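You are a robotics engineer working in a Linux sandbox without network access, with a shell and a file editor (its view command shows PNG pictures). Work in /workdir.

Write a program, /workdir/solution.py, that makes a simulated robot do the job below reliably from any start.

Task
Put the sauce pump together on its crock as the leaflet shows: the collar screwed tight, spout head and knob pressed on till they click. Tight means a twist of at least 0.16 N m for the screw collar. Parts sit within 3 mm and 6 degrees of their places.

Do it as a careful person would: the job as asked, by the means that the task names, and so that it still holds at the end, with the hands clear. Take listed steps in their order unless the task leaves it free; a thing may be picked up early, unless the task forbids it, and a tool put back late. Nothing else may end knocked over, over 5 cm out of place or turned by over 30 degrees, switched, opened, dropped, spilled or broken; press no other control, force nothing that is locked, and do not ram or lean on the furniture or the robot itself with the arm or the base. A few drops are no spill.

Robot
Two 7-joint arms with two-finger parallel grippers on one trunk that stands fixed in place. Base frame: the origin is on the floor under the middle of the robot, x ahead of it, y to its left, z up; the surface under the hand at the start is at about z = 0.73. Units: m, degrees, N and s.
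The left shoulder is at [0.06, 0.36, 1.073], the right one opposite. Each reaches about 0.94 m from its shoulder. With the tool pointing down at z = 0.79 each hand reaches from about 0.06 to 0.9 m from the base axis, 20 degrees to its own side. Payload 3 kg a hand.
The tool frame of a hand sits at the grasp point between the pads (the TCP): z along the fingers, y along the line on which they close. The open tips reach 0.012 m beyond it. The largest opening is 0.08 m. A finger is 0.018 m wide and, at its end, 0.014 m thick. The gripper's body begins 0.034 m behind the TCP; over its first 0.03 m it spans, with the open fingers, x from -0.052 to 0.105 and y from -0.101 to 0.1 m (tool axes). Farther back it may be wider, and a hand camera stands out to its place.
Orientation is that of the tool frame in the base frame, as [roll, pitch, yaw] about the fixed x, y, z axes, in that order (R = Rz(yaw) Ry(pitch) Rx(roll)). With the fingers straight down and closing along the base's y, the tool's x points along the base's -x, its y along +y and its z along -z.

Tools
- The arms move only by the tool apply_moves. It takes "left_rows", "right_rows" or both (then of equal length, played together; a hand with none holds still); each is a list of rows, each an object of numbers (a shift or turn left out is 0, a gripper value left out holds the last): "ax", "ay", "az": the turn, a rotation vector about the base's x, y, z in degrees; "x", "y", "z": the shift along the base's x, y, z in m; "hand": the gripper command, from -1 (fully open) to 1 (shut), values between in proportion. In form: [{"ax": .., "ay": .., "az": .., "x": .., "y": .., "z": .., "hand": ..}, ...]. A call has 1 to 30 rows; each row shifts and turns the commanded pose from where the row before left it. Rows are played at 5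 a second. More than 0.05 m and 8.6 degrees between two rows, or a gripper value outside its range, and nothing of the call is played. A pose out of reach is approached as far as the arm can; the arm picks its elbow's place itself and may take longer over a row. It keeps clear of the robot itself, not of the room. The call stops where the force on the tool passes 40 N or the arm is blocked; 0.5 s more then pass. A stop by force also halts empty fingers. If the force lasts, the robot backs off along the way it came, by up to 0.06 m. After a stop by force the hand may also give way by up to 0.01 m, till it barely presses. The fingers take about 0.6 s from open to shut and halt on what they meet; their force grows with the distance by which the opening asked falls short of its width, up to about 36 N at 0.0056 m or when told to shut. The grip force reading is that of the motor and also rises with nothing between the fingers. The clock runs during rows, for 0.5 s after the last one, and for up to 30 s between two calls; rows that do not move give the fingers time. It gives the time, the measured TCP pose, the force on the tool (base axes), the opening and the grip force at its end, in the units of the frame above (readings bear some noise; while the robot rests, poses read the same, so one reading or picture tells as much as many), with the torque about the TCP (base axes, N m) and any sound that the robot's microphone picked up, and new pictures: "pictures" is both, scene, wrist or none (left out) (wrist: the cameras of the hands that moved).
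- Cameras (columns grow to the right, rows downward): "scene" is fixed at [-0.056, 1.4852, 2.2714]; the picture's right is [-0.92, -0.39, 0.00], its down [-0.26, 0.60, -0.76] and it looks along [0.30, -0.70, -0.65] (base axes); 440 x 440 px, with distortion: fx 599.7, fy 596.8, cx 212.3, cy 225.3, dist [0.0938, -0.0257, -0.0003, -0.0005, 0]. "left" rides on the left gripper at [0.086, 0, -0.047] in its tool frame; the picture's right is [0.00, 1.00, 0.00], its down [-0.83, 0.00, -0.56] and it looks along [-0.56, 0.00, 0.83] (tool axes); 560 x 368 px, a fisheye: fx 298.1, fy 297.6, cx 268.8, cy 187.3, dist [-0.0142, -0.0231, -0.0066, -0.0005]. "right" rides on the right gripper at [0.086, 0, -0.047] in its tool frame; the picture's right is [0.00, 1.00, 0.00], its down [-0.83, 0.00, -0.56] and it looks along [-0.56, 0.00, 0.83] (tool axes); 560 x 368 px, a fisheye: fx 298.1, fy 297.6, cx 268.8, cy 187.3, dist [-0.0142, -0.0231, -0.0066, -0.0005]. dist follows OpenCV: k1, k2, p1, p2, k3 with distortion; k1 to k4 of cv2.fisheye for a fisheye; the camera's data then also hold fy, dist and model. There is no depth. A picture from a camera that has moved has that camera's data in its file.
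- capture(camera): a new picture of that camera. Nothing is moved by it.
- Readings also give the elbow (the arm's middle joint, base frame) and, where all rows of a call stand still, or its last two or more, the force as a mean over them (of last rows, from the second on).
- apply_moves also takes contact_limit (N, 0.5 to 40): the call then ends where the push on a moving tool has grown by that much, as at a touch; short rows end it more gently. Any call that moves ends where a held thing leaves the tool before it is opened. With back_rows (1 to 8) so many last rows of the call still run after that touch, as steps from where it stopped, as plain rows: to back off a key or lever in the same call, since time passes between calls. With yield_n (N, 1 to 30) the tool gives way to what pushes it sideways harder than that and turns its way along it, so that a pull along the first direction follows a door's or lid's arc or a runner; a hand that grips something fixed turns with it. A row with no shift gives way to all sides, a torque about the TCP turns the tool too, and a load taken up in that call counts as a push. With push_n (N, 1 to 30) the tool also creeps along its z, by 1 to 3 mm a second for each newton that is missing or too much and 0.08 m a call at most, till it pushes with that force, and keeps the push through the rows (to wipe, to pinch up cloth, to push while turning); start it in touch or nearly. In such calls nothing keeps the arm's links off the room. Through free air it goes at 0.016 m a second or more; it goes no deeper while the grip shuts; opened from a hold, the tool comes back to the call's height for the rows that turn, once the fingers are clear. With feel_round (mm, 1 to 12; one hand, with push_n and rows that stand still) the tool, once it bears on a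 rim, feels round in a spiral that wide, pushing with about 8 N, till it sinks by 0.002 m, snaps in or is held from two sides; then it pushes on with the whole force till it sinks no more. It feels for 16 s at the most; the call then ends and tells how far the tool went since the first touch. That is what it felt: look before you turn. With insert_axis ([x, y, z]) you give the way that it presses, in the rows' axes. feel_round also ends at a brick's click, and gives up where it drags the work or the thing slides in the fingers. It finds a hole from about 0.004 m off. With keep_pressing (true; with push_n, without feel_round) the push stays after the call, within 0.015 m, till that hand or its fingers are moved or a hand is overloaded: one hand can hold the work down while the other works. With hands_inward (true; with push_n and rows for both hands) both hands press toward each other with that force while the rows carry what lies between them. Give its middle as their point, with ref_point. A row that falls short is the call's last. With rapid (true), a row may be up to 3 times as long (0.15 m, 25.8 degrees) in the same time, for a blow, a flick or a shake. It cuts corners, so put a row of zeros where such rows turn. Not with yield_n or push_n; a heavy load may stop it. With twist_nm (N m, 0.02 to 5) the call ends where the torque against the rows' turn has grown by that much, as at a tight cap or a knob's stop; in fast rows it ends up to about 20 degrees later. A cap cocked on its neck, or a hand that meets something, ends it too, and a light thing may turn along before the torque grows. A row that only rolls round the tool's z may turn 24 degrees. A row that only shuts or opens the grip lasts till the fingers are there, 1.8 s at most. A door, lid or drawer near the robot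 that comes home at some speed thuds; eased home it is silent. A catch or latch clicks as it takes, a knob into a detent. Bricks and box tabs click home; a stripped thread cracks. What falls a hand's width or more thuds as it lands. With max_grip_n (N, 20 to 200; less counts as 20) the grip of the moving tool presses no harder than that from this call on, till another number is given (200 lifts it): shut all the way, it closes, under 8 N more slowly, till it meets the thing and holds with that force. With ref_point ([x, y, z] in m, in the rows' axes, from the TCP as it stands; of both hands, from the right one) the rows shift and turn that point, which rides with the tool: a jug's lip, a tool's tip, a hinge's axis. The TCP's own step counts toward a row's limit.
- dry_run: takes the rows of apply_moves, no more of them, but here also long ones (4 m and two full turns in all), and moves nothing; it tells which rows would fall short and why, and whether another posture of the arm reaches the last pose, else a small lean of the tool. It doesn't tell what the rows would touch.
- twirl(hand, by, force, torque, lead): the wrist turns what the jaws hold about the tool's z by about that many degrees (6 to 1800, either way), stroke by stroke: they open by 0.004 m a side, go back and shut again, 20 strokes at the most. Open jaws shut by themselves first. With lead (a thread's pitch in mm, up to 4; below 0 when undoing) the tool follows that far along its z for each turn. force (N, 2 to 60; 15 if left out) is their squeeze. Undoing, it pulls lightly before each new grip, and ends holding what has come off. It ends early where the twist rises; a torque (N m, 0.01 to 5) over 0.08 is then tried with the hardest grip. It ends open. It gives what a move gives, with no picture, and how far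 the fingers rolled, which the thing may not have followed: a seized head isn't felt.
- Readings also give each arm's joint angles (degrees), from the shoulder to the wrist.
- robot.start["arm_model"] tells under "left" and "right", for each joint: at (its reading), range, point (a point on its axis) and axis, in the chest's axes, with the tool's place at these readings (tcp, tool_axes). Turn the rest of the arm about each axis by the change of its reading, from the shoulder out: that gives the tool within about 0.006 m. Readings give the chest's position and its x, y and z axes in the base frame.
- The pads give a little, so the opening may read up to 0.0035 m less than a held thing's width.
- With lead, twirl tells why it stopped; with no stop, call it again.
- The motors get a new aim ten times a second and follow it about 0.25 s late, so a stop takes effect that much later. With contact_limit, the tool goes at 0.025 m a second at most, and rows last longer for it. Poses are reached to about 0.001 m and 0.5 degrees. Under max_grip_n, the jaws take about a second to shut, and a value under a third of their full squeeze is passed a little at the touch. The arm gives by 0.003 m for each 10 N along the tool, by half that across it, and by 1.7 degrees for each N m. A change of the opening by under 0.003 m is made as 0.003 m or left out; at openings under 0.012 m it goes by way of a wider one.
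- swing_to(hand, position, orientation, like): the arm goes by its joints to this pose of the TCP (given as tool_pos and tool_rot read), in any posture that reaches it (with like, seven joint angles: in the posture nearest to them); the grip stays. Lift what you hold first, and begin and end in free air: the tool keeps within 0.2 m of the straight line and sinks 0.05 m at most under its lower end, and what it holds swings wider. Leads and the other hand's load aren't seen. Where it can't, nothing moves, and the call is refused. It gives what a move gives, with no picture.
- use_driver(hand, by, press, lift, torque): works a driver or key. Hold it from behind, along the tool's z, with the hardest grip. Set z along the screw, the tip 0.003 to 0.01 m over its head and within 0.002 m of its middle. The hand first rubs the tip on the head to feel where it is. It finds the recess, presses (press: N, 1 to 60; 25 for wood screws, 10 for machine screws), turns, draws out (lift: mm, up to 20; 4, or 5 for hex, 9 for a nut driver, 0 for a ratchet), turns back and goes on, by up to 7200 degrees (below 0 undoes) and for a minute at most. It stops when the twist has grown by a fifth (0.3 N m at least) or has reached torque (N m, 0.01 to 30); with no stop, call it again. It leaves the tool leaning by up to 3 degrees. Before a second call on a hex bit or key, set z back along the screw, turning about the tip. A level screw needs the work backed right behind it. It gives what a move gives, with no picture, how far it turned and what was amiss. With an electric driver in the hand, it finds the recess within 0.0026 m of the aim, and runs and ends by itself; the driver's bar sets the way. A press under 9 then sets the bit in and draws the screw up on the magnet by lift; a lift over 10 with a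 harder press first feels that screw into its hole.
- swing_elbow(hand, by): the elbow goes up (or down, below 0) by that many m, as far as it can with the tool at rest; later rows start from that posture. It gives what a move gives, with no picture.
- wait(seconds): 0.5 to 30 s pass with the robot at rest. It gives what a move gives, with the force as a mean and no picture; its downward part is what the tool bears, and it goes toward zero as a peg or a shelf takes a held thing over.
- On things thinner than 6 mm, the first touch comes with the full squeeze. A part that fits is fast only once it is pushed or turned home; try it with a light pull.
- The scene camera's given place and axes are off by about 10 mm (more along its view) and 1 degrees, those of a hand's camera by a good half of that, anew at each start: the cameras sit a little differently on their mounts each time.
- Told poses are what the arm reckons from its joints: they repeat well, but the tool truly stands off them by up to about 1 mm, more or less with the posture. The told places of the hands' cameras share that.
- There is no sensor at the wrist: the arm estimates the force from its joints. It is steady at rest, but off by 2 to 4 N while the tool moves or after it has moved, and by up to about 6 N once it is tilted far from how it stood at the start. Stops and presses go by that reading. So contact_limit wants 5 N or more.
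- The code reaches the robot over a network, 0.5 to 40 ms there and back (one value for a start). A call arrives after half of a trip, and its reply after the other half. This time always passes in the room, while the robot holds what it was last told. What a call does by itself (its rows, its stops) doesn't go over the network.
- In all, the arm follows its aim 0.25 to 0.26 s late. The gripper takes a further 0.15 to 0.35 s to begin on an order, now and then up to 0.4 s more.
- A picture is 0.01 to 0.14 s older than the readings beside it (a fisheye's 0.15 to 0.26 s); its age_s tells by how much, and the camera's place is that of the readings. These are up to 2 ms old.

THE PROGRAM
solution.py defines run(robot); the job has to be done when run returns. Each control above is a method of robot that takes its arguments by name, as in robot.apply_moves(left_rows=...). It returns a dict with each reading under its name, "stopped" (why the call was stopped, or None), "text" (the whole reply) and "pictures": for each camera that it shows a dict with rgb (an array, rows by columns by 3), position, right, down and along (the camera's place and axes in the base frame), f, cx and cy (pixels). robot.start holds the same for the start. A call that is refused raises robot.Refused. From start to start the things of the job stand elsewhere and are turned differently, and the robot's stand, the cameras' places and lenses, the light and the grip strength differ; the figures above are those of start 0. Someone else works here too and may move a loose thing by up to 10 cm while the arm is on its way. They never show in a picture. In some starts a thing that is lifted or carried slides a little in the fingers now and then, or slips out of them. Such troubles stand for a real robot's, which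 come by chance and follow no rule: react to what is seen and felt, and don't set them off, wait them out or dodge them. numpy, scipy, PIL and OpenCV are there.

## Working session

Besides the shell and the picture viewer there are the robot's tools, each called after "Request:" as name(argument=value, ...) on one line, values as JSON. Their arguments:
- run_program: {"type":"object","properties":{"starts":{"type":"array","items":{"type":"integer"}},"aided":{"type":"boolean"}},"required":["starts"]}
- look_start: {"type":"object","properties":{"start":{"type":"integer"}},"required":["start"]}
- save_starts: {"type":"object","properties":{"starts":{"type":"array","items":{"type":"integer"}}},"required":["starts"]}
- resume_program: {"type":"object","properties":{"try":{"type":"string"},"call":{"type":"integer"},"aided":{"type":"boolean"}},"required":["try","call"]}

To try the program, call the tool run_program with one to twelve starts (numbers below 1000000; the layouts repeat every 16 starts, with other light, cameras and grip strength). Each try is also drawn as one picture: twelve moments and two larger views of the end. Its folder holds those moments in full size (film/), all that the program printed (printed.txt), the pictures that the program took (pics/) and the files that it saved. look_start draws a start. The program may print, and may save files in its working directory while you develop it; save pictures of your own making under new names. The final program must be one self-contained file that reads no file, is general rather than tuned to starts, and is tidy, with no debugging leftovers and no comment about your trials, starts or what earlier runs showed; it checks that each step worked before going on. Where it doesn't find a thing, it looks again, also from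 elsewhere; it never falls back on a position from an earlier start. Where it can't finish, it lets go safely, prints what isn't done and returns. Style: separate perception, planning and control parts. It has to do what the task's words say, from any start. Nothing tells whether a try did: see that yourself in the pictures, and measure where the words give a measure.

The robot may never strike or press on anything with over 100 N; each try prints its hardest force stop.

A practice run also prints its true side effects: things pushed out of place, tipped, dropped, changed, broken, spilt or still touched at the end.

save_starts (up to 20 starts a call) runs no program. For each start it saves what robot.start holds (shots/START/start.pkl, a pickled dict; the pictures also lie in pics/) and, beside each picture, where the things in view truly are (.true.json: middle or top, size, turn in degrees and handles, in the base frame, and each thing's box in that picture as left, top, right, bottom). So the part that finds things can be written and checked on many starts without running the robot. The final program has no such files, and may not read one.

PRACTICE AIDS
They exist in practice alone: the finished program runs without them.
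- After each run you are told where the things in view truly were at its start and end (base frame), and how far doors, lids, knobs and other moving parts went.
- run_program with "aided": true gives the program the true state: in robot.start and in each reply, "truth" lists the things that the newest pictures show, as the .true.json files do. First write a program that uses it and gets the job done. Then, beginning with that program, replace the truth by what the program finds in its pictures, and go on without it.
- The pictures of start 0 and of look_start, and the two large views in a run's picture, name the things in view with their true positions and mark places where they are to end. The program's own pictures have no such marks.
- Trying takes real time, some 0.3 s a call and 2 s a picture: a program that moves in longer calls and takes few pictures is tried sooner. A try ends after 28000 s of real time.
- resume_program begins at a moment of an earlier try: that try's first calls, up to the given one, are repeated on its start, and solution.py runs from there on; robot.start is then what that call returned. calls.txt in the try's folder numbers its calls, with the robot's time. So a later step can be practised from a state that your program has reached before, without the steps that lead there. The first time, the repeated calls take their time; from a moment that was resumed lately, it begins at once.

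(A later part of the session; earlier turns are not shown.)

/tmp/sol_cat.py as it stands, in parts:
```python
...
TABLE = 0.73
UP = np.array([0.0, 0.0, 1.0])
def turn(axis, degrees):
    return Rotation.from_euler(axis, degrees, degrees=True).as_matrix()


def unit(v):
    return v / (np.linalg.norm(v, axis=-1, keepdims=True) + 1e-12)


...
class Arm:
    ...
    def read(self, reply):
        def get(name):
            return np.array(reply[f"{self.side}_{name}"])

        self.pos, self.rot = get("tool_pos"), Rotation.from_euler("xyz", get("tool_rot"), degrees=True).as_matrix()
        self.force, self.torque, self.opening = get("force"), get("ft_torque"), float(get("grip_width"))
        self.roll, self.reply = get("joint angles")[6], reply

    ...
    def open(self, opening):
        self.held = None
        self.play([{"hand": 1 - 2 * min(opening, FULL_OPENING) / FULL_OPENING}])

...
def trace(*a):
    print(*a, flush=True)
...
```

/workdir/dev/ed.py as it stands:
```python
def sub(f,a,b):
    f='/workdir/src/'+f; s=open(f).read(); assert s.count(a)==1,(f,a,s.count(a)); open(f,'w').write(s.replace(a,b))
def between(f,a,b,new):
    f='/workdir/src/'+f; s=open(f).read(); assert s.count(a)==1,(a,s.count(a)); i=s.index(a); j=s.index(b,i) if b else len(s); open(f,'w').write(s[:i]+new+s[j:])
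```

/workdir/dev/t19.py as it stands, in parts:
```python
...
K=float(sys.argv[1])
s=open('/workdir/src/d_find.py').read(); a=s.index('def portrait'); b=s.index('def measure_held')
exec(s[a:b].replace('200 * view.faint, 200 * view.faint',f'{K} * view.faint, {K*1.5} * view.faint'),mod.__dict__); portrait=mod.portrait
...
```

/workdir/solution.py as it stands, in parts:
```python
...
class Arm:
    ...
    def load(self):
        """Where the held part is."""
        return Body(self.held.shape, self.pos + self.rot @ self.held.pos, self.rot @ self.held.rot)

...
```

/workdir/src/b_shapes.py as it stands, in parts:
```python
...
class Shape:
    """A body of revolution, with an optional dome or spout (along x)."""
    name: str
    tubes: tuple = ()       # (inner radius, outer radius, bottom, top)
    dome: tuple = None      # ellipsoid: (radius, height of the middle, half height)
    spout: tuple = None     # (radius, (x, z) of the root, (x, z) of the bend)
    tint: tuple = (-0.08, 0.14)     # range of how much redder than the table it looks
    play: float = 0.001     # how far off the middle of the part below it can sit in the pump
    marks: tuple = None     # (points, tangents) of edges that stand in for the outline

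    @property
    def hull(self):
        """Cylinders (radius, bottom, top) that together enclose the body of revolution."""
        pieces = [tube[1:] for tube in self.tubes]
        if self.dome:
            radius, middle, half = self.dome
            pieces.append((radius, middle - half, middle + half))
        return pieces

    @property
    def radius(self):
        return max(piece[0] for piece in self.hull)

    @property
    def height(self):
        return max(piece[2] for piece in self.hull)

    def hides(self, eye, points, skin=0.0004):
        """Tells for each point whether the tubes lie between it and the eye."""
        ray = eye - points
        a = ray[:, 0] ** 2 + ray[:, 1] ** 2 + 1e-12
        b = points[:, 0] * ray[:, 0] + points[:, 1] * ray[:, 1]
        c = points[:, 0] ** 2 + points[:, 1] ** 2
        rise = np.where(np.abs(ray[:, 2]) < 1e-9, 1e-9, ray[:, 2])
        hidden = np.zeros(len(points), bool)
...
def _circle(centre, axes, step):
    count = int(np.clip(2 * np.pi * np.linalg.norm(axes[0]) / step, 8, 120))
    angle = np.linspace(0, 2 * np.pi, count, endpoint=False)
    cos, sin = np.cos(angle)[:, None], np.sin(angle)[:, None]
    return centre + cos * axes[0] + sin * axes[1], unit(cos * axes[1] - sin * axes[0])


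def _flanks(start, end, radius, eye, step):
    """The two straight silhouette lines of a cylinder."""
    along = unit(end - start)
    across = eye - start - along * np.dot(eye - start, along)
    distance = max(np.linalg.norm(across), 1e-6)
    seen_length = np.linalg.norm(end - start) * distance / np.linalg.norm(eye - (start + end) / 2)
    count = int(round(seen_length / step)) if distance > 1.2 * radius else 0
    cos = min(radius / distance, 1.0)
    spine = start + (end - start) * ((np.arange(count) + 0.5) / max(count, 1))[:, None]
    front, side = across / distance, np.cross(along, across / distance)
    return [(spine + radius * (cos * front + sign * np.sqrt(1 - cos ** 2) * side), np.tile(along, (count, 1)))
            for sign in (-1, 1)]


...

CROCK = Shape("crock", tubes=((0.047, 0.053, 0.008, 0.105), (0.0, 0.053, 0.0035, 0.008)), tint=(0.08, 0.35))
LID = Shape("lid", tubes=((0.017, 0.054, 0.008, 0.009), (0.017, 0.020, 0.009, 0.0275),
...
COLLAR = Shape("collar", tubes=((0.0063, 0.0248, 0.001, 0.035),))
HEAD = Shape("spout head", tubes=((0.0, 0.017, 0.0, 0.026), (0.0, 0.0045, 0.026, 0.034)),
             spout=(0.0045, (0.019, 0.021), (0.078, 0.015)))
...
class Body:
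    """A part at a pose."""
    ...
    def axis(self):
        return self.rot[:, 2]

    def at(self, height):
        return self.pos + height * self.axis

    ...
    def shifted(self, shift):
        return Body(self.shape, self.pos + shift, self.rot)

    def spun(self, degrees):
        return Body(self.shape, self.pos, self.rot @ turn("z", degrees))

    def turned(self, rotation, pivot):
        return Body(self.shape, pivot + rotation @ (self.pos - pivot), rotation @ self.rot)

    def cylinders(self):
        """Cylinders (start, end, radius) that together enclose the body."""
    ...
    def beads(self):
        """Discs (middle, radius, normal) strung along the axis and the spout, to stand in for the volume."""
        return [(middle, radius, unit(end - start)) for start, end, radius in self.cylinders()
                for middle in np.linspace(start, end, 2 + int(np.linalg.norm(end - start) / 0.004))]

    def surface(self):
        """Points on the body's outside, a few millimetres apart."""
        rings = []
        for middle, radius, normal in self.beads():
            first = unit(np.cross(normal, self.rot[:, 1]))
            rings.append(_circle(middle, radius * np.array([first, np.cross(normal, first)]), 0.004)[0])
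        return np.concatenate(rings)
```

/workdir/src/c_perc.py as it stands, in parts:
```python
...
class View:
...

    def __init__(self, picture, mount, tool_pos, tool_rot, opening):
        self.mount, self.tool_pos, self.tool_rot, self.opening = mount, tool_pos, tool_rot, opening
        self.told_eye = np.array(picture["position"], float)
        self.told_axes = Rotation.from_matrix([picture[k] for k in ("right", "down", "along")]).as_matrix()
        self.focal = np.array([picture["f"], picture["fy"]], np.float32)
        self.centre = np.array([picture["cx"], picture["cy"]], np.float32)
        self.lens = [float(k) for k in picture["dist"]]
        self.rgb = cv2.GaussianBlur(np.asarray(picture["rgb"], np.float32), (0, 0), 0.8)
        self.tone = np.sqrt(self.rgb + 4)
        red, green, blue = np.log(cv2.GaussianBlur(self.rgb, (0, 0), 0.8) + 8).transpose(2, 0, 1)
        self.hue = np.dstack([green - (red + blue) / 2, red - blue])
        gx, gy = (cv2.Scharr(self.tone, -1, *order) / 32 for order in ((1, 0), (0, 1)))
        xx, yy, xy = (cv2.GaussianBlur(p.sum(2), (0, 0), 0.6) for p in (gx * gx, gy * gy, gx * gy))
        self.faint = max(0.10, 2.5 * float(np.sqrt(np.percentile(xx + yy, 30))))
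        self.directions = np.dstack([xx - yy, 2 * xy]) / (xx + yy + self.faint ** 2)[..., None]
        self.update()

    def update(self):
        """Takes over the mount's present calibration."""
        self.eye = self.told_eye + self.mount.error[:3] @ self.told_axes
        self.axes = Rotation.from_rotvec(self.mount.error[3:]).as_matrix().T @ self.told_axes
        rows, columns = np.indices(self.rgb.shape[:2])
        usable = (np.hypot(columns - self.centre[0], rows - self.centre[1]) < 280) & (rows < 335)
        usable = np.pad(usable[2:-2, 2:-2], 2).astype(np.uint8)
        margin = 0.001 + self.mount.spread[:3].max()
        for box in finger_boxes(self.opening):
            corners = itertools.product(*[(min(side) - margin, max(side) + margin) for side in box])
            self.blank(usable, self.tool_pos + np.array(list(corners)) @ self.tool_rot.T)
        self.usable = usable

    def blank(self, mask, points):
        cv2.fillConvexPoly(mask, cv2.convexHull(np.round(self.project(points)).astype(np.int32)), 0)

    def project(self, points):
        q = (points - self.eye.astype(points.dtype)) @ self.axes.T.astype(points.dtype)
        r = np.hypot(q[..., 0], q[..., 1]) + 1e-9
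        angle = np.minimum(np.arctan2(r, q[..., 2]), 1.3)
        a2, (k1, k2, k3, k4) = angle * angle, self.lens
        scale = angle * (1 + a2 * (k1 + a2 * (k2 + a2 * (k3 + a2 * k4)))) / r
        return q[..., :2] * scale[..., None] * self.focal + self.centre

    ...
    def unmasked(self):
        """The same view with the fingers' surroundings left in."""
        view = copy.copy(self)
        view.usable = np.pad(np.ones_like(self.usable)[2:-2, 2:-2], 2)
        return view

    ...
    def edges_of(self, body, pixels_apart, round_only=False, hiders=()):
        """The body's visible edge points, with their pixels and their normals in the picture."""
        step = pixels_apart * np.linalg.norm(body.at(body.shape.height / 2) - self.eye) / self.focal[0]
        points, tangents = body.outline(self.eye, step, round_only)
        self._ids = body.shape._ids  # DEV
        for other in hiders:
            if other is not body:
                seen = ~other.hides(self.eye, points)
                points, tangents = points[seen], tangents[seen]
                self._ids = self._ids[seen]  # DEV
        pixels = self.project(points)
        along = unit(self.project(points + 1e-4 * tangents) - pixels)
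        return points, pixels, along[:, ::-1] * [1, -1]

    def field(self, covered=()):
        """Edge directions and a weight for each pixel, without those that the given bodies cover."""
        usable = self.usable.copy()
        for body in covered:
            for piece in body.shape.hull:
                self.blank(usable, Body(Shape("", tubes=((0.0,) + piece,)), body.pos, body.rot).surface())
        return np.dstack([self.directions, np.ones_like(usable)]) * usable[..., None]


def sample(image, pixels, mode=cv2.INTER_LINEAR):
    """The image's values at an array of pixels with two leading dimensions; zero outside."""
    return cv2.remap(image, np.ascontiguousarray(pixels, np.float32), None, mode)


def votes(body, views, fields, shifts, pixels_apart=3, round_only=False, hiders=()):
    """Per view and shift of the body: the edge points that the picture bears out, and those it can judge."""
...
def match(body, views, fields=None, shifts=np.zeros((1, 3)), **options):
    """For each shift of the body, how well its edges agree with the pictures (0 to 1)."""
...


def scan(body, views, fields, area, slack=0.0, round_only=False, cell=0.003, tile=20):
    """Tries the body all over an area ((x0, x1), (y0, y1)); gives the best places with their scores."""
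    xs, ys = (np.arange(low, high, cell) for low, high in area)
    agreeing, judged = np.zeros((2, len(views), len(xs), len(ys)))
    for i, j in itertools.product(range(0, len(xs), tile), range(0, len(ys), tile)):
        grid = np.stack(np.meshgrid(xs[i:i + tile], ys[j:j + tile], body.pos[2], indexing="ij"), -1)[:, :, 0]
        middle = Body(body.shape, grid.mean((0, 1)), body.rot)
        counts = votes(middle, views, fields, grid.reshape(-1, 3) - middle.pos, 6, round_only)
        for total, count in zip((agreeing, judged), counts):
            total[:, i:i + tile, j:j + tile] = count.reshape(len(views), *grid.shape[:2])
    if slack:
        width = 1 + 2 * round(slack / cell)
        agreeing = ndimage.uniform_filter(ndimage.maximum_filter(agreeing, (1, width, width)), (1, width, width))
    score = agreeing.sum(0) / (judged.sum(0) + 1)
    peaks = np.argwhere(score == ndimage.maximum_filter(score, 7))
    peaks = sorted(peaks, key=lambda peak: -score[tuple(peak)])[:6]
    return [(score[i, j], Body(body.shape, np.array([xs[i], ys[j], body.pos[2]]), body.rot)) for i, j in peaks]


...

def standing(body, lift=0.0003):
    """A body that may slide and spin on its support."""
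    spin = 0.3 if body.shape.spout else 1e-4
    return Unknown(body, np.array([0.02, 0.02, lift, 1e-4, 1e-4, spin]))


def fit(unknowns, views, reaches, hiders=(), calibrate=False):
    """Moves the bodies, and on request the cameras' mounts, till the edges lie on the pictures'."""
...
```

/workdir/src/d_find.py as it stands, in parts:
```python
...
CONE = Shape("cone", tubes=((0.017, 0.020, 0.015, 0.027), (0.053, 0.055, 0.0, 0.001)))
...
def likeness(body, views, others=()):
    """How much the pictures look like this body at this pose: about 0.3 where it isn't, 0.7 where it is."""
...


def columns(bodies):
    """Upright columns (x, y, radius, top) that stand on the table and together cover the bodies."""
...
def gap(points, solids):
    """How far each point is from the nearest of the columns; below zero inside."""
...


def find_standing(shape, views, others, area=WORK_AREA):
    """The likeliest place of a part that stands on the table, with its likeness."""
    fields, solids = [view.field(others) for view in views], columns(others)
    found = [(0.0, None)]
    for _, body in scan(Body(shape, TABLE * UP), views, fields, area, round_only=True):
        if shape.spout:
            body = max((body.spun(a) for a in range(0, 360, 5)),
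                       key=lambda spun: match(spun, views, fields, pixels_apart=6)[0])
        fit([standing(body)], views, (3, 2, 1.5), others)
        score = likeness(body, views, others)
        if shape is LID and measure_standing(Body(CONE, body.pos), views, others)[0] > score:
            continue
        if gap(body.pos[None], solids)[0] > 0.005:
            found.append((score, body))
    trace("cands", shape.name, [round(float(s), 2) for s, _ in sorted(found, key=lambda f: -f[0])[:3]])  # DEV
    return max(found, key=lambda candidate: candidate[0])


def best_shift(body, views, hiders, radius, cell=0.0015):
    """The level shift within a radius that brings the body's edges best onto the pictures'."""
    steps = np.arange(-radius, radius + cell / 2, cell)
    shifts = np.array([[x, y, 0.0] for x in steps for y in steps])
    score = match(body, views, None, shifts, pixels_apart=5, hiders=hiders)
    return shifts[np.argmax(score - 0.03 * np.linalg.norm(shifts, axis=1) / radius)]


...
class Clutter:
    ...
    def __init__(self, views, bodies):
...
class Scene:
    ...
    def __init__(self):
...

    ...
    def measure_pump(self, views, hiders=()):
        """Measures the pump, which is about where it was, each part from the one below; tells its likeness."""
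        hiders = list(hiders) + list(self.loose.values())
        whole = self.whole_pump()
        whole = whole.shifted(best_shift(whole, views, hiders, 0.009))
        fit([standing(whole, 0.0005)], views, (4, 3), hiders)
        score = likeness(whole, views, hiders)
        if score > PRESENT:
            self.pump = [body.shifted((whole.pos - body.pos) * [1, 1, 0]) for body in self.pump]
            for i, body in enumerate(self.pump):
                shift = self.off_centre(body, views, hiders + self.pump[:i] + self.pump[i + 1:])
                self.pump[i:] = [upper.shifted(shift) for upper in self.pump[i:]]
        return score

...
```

View /workdir/view/a.png

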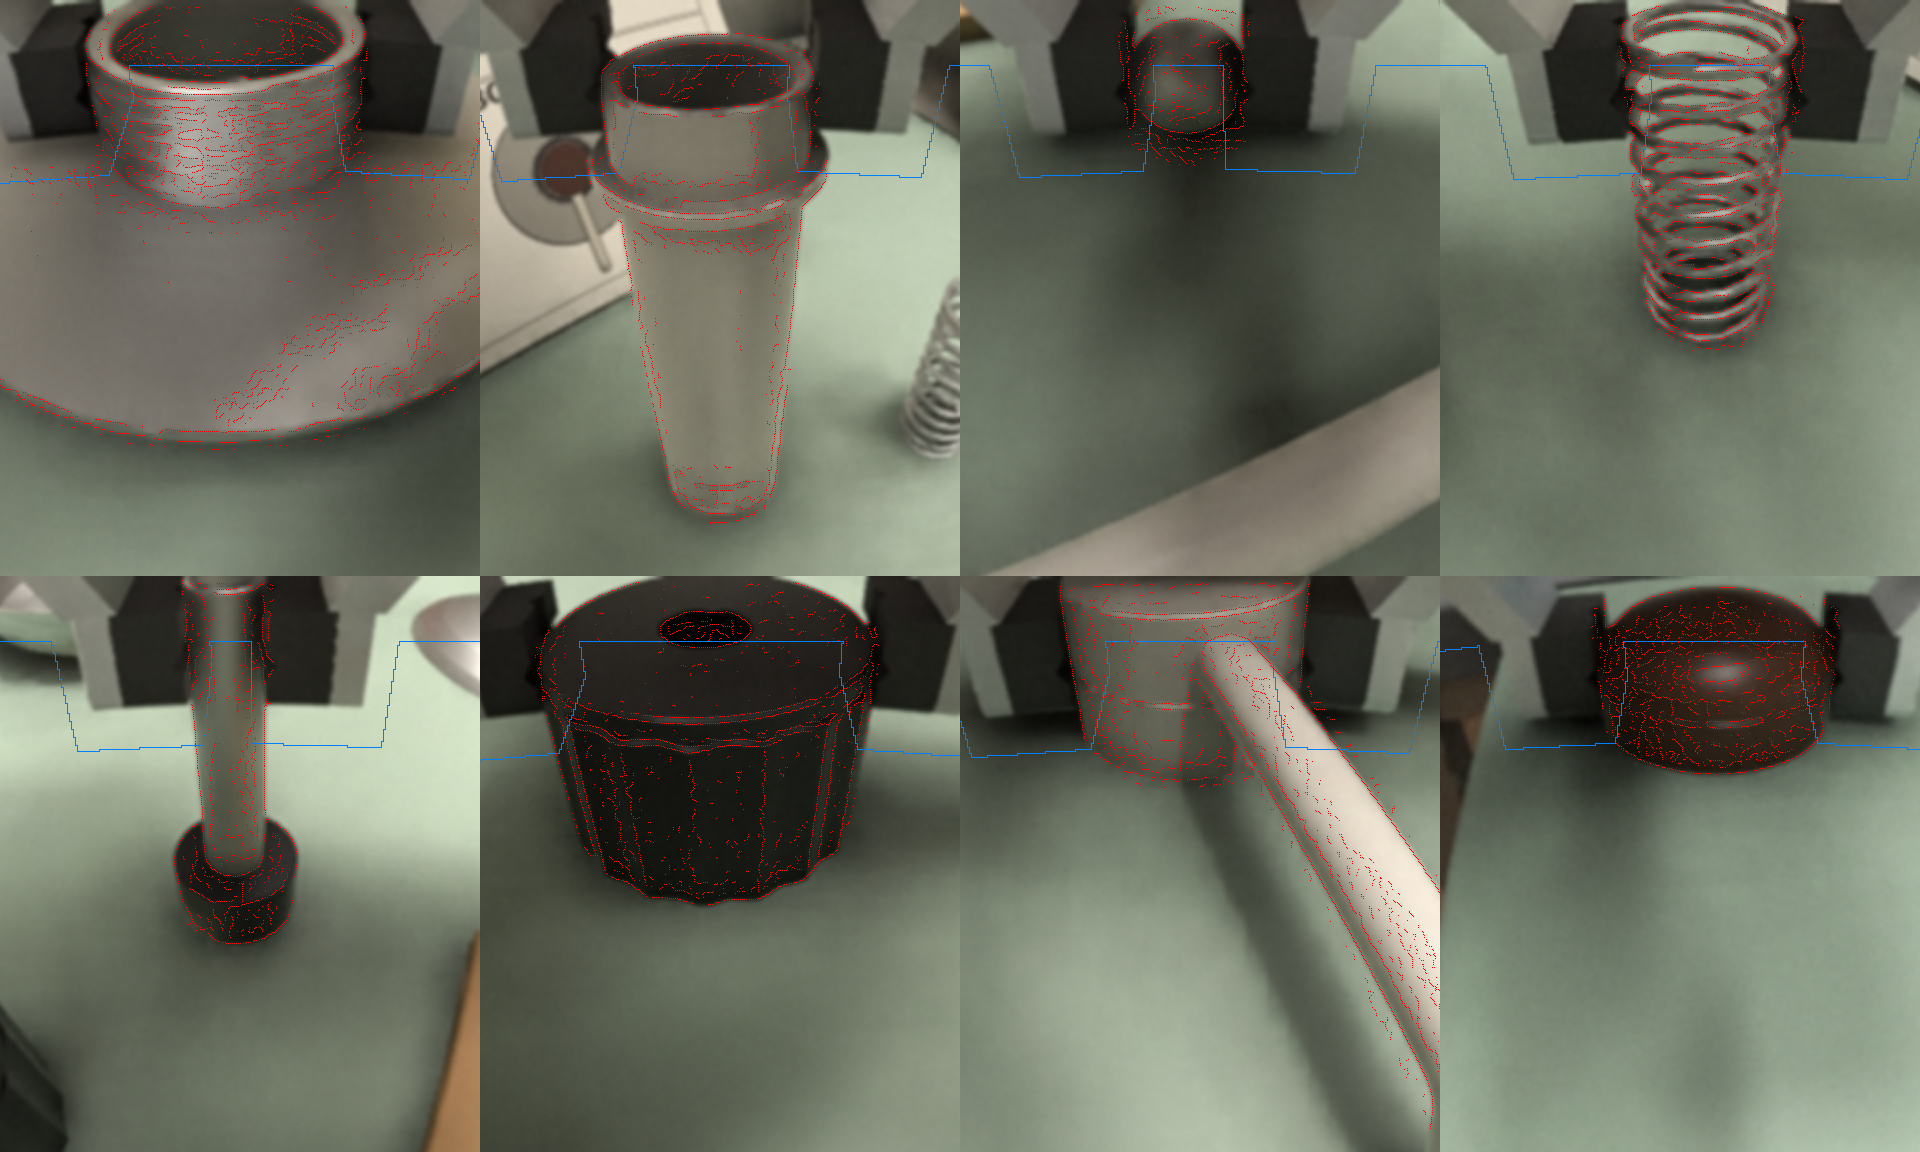

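```bash
cd /workdir/dev; rm ../view/a.png; python - <<'EOF'
from ed import *
f='b_shapes.py'
sub(f,'''    marks: tuple = None''','''    fallen: tuple = None    # on its side: (lean from upright, height of its underside's middle)
    marks: tuple = None''')
between(f,'CROCK = Shape','HEAD = Shape','''CROCK = Shape("crock", tubes=((0.047, 0.053, 0.008, 0.105), (0.0, 0.053, 0.0045, 0.008)), tint=(0.08, 0.35))
LID = Shape("lid", tubes=((0.017, 0.0538, 0.0082, 0.0092), (0.017, 0.020, 0.0092, 0.0275),
                          (0.043, 0.0455, 0.0, 0.0082)), play=0.0017)
BARREL = Shape("barrel", tubes=((0.0136, 0.016, 0.001, 0.1118), (0.0136, 0.0195, 0.1118, 0.113),
                                (0.0136, 0.016, 0.113, 0.127)), tint=(-0.04, 0.20), fallen=(88.2, 0.016))
BALL = Shape("ball", dome=(0.009, 0.009, 0.009))
SPRING = Shape("spring", tubes=((0.0108, 0.0125, 0.0, 0.060),), fallen=(90.0, 0.0125))
PLUNGER = Shape("plunger", tubes=((0.0, 0.0125, 0.0015, 0.015), (0.0, 0.006, 0.015, 0.076),
                                  (0.0, 0.0044, 0.076, 0.088)), play=0.0014, fallen=(96.5, 0.0145))
COLLAR = Shape("collar", tubes=((0.0063, 0.0247, 0.0013, 0.0348),), play=0.0007, fallen=(90.0, 0.025))
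''')
sub(f,'''    def at(self, height):''','''    @property
    def lean(self):
        return float(np.degrees(np.arccos(np.clip(self.axis[2], -1.0, 1.0))))

    @property
    def lies(self):
        return self.lean > 60

    @property
    def middle(self):
        return self.at(self.shape.height / 2)

    @property
    def top(self):
        return self.surface()[:, 2].max()

    def at(self, height):''')
sub(f,'''    def spun(self, degrees):
        return Body(self.shape, self.pos, self.rot @ turn("z", degrees))
''','''    def spun(self, degrees):
        return self.turned(turn("z", degrees), self.middle)
''')
open('../src/'+f,'a').write('''
def on_table(shape, place, degrees=0.0, lying=False):
    """A part that stands or lies with its middle over a place."""
    lean, lift = shape.fallen if lying else (0.0, 0.0)
    body = Body(shape, (TABLE + lift) * UP, turn("ZY", [degrees, lean]))
    return body.shifted((place - body.middle) * [1, 1, 0])

''')
f='c_perc.py'
sub(f,'''    def __init__(self, picture, mount, tool_pos, tool_rot, opening):
        self.mount, self.tool_pos, self.tool_rot, self.opening = mount, tool_pos, tool_rot, opening
''','''    def __init__(self, picture, mount, tool_pos, tool_rot, opening, load=None):
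        self.mount, self.tool_pos, self.tool_rot, self.opening, self.load = mount, tool_pos, tool_rot, opening, load
''')
sub(f,'''        self.usable = usable

    def blank(self, mask, points):
        cv2.fillConvexPoly(mask, cv2.convexHull(np.round(self.project(points)).astype(np.int32)), 0)
''','''        self.usable = usable * cv2.erode(self.clear_of([self.load] if self.load else []), np.ones((5, 5)))

    def blank(self, mask, points):
        cv2.fillConvexPoly(mask, cv2.convexHull(np.round(self.project(points)).astype(np.int32)), 0)

    def clear_of(self, bodies):
        """A mask of the pixels that none of the bodies covers."""
        mask = np.ones(self.rgb.shape[:2], np.uint8)
        for start, end, radius in itertools.chain.from_iterable(body.cylinders() for body in bodies):
            self.blank(mask, np.vstack([ring(middle, radius, unit(end - start)) for middle in np.linspace(start, end, 4)]))
        return mask
''')
between(f,'        usable = self.usable.copy()\n        for body in covered','\n\ndef sample','''        usable = self.usable * self.clear_of(covered)
        return np.dstack([self.directions, np.ones_like(usable)]) * usable[..., None]
''')
sub(f,'''"""The same view with the fingers' surroundings left in."""''','''"""The same view with the fingers and what they hold left in."""''')
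sub(f,"np.linalg.norm(body.at(body.shape.height / 2) - self.eye)","np.linalg.norm(body.middle - self.eye)")
sub(f,'''    """Tries the body all over an area ((x0, x1), (y0, y1)); gives the best places with their scores."""
''','''    """Tries the body all over an area ((x0, x1), (y0, y1)); gives the best places with their scores."""
    body = body.shifted(-body.middle * [1, 1, 0])
''')
between(f,'        grid = np.stack(np.meshgrid(xs[i:i + tile]','        for total, count','''        grid = np.stack(np.meshgrid(xs[i:i + tile], ys[j:j + tile], 0.0, indexing="ij"), -1)[:, :, 0]
        middle = grid.mean((0, 1))
        counts = votes(body.shifted(middle), views, fields, grid.reshape(-1, 3) - middle, 6, round_only)
''')
sub(f,"Body(body.shape, np.array([xs[i], ys[j], body.pos[2]]), body.rot))","body.shifted([xs[i], ys[j], 0.0]))")
sub(f,'''def standing(body, lift=0.0003):
    """A body that may slide and spin on its support."""
    spin = 0.3 if body.shape.spout else 1e-4''','''def resting(body, lift=0.0003):
    """A body that may slide and spin on its support."""
    spin = 0.3 if body.shape.spout or body.lies else 1e-4''')
f='b_shapes.py'
between(f,'    def surface(self):','\n\ndef on_table','''    def surface(self):
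        """Points on the body's outside, a few millimetres apart."""
        return np.concatenate([ring(*bead) for bead in self.beads()])
''')
sub(f,'def _flanks(','''def ring(middle, radius, normal):
    first = unit(np.cross(normal, [0.6, 0.64, 0.48]))
    return _circle(middle, radius * np.array([first, np.cross(normal, first)]), 0.004)[0]


def _flanks(''')
f='d_find.py'
s=open('../src/'+f).read().replace('standing(body','resting(body').replace('standing(whole','resting(whole').replace('measure_standing','measure_resting'); open('../src/'+f,'w').write(s)
between(f,'def find_standing','def best_shift','''def find_part(shape, views, others, area, lying=False):
    """The likeliest pose of a part that stands or lies on the table, with its likeness."""
    fields, solids = [view.field(others) for view in views], columns(others)
    peaks = [peak for degrees in (range(0, 180, 5) if lying else [0])
             for peak in scan(on_table(shape, UP, degrees, lying), views, fields, area, round_only=True)]
    peaks = [body for _, body in sorted(peaks, key=lambda peak: -peak[0])[:12]]
    found = [(0.0, None)]
    for body in peaks + [body.spun(180) for body in peaks if lying]:
        if shape.spout:
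            body = max((body.spun(a) for a in range(0, 360, 5)),
                       key=lambda spun: match(spun, views, fields, pixels_apart=6)[0])
        if lying:
            body = body.shifted(best_shift(body, views, others, 0.015, 0.002))
        fit([resting(body)], views, (3, 2, 1.5), others)
        score = likeness(body, views, others)
        if shape is LID and measure_resting(Body(CONE, body.pos), views, others)[0] > score:
            continue
        if gap(body.middle[None], solids)[0] > 0.005:
            found.append((score, body))
    trace("cands", shape.name, lying, [round(float(s), 2) for s, _ in sorted(found, key=lambda f: -f[0])[:3]])  # DEV
    return max(found, key=lambda candidate: candidate[0])


''')
EOF
grep -n "standing" ../src/*.py
```

```text
../src/d_find.py:228:            score, body = find_standing(shape, views, self.bodies())
../src/e_plan.py:132:    """The tool pose that takes a part standing on the table or on the pump."""
../src/f_ctrl.py:156:    def check_standing(self, shape, views):
../src/f_ctrl.py:159:        score, body = measure_standing(self.scene.loose[shape], views[-1:], others)
../src/f_ctrl.py:164:            body = measure_standing(body, views, others)[1]
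../src/f_ctrl.py:175:        grasp = grasp_pose(grip, self.check_standing(shape, views), yaw, tilt)
../src/f_ctrl.py:179:        body = self.check_standing(shape, views)
../src/f_ctrl.py:375:        """Frees the hand, standing what it holds on the table, and takes stock anew."""
```

```bash
cd /workdir; python - <<'EOF'
import pickle,glob,numpy as np
f=sorted(glob.glob('shots/*/start.pkl'))[0]; s=pickle.load(open(f,'rb'))
for side in ('left','right'):
    m=s['arm_model'][side]
    for k,v in m.items():
        if isinstance(v,list) and isinstance(v[0],dict):
            for j in v: print(side,j)
        else: print(side,k,v)
EOF
grep -rh "dry_run" runs/*/solution.py | sort | uniq -c | head -5; grep -rh -A2 "fall short\|would" runs/00*/printed.txt | head -8 | cut -c1-300
```

```text
left at [8.0, -19.38, 7.47, 134.17, 2.73, 65.05, 13.89]
left range [[-164.0, 164.0], [-99.0, 99.0], [-164.0, 164.0], [6.0, 174.0], [-164.0, 164.0], [-33.0, 179.0], [-209.0, 119.0]]
left point [[0.06, 0.36, 0.0], [0.06, 0.36, 0.0], [-0.0438, 0.3746, 0.2981], [0.0311, 0.3532, 0.3252], [0.4019, 0.2574, 0.2381], [0.4019, 0.2574, 0.2381], [0.4874, 0.2362, 0.1312]]
left axis [[0.0, 0.0, -1.0], [0.1392, 0.9903, 0.0], [0.3285, -0.0462, -0.9434], [0.2595, 0.9648, 0.0431], [-0.8803, 0.2179, 0.4214], [0.2403, 0.9707, 0.0], [-0.0004, 0.0001, 1.0]]
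left slides [False, False, False, False, False, False, False]
left tcp [0.4874, 0.2362, 0.0312]
left tool_axes [[-1.0, 0.0002, -0.0004], [0.0002, 1.0, -0.0001], [0.0004, -0.0001, -1.0]]
right at [6.75, -6.17, 5.49, 135.09, 0.78, 51.04, 11.67]
right range [[-164.0, 164.0], [-99.0, 99.0], [-164.0, 164.0], [6.0, 174.0], [-164.0, 164.0], [-33.0, 179.0], [-209.0, 119.0]]
right point [[0.06, -0.36, 0.0], [0.06, -0.36, 0.0], [0.0263, -0.364, 0.3142], [0.1064, -0.3466, 0.323], [0.4494, -0.2742, 0.1457], [0.4494, -0.2742, 0.1457], [0.5355, -0.2563, 0.0387]]
right axis [[0.0, 0.0, 1.0], [-0.1175, 0.9931, 0.0], [-0.1067, -0.0126, 0.9942], [-0.2115, 0.9773, -0.0103], [0.7614, 0.1581, -0.6287], [-0.2031, 0.9792, 0.0003], [0.0, 0.0003, -1.0]]
right slides [False, False, False, False, False, False, False]
right tcp [0.5355, -0.2563, -0.0613]
right tool_axes [[-1.0, -0.0008, 0.0], [-0.0008, 1.0, 0.0003], [0.0, 0.0003, -1.0]]
      1     r=robot.dry_run(left_rows=[{'x':0.05,'y':-0.1},{'az':100}])
      1     r=robot.dry_run(left_rows=[{'x':0.1,'y':-0.1},{'x':0.3},{'z':0.1}])
{'stopped': None, 'text': 'left hand would fall short: row 1, 2, 3 (row 1: joint 2, 7 at its end (1 is at the shoulder); short by 0.107 m and 1.0 degrees; no clear posture reaches the last pose from here)', 'left hand would fall short': 'row 1, 2, 3 (row 1: joint 2, 7 at its end (1 is at the shoulde
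{'stopped': None, 'text': 'every row is in reach', 'every row is in reach': ''}
{'stopped': None, 'text': "time_s: 41.1\nleft_tool_pos: [0.5042, 0.0847, 1.1131]\nleft_tool_rot: [-160.9, -13.2, -110.9]\nleft_force: [-3.4, -1.0, 1.4]\nleft_ft_torque: [0.16, -0.3, 0.04]\nleft_grip_width: 0.0\nleft_grip_force: 34.2\nleft_joint angles: [132.5, -98.3, -59.1, 129.6, -87.1, 98.3, -208.
```

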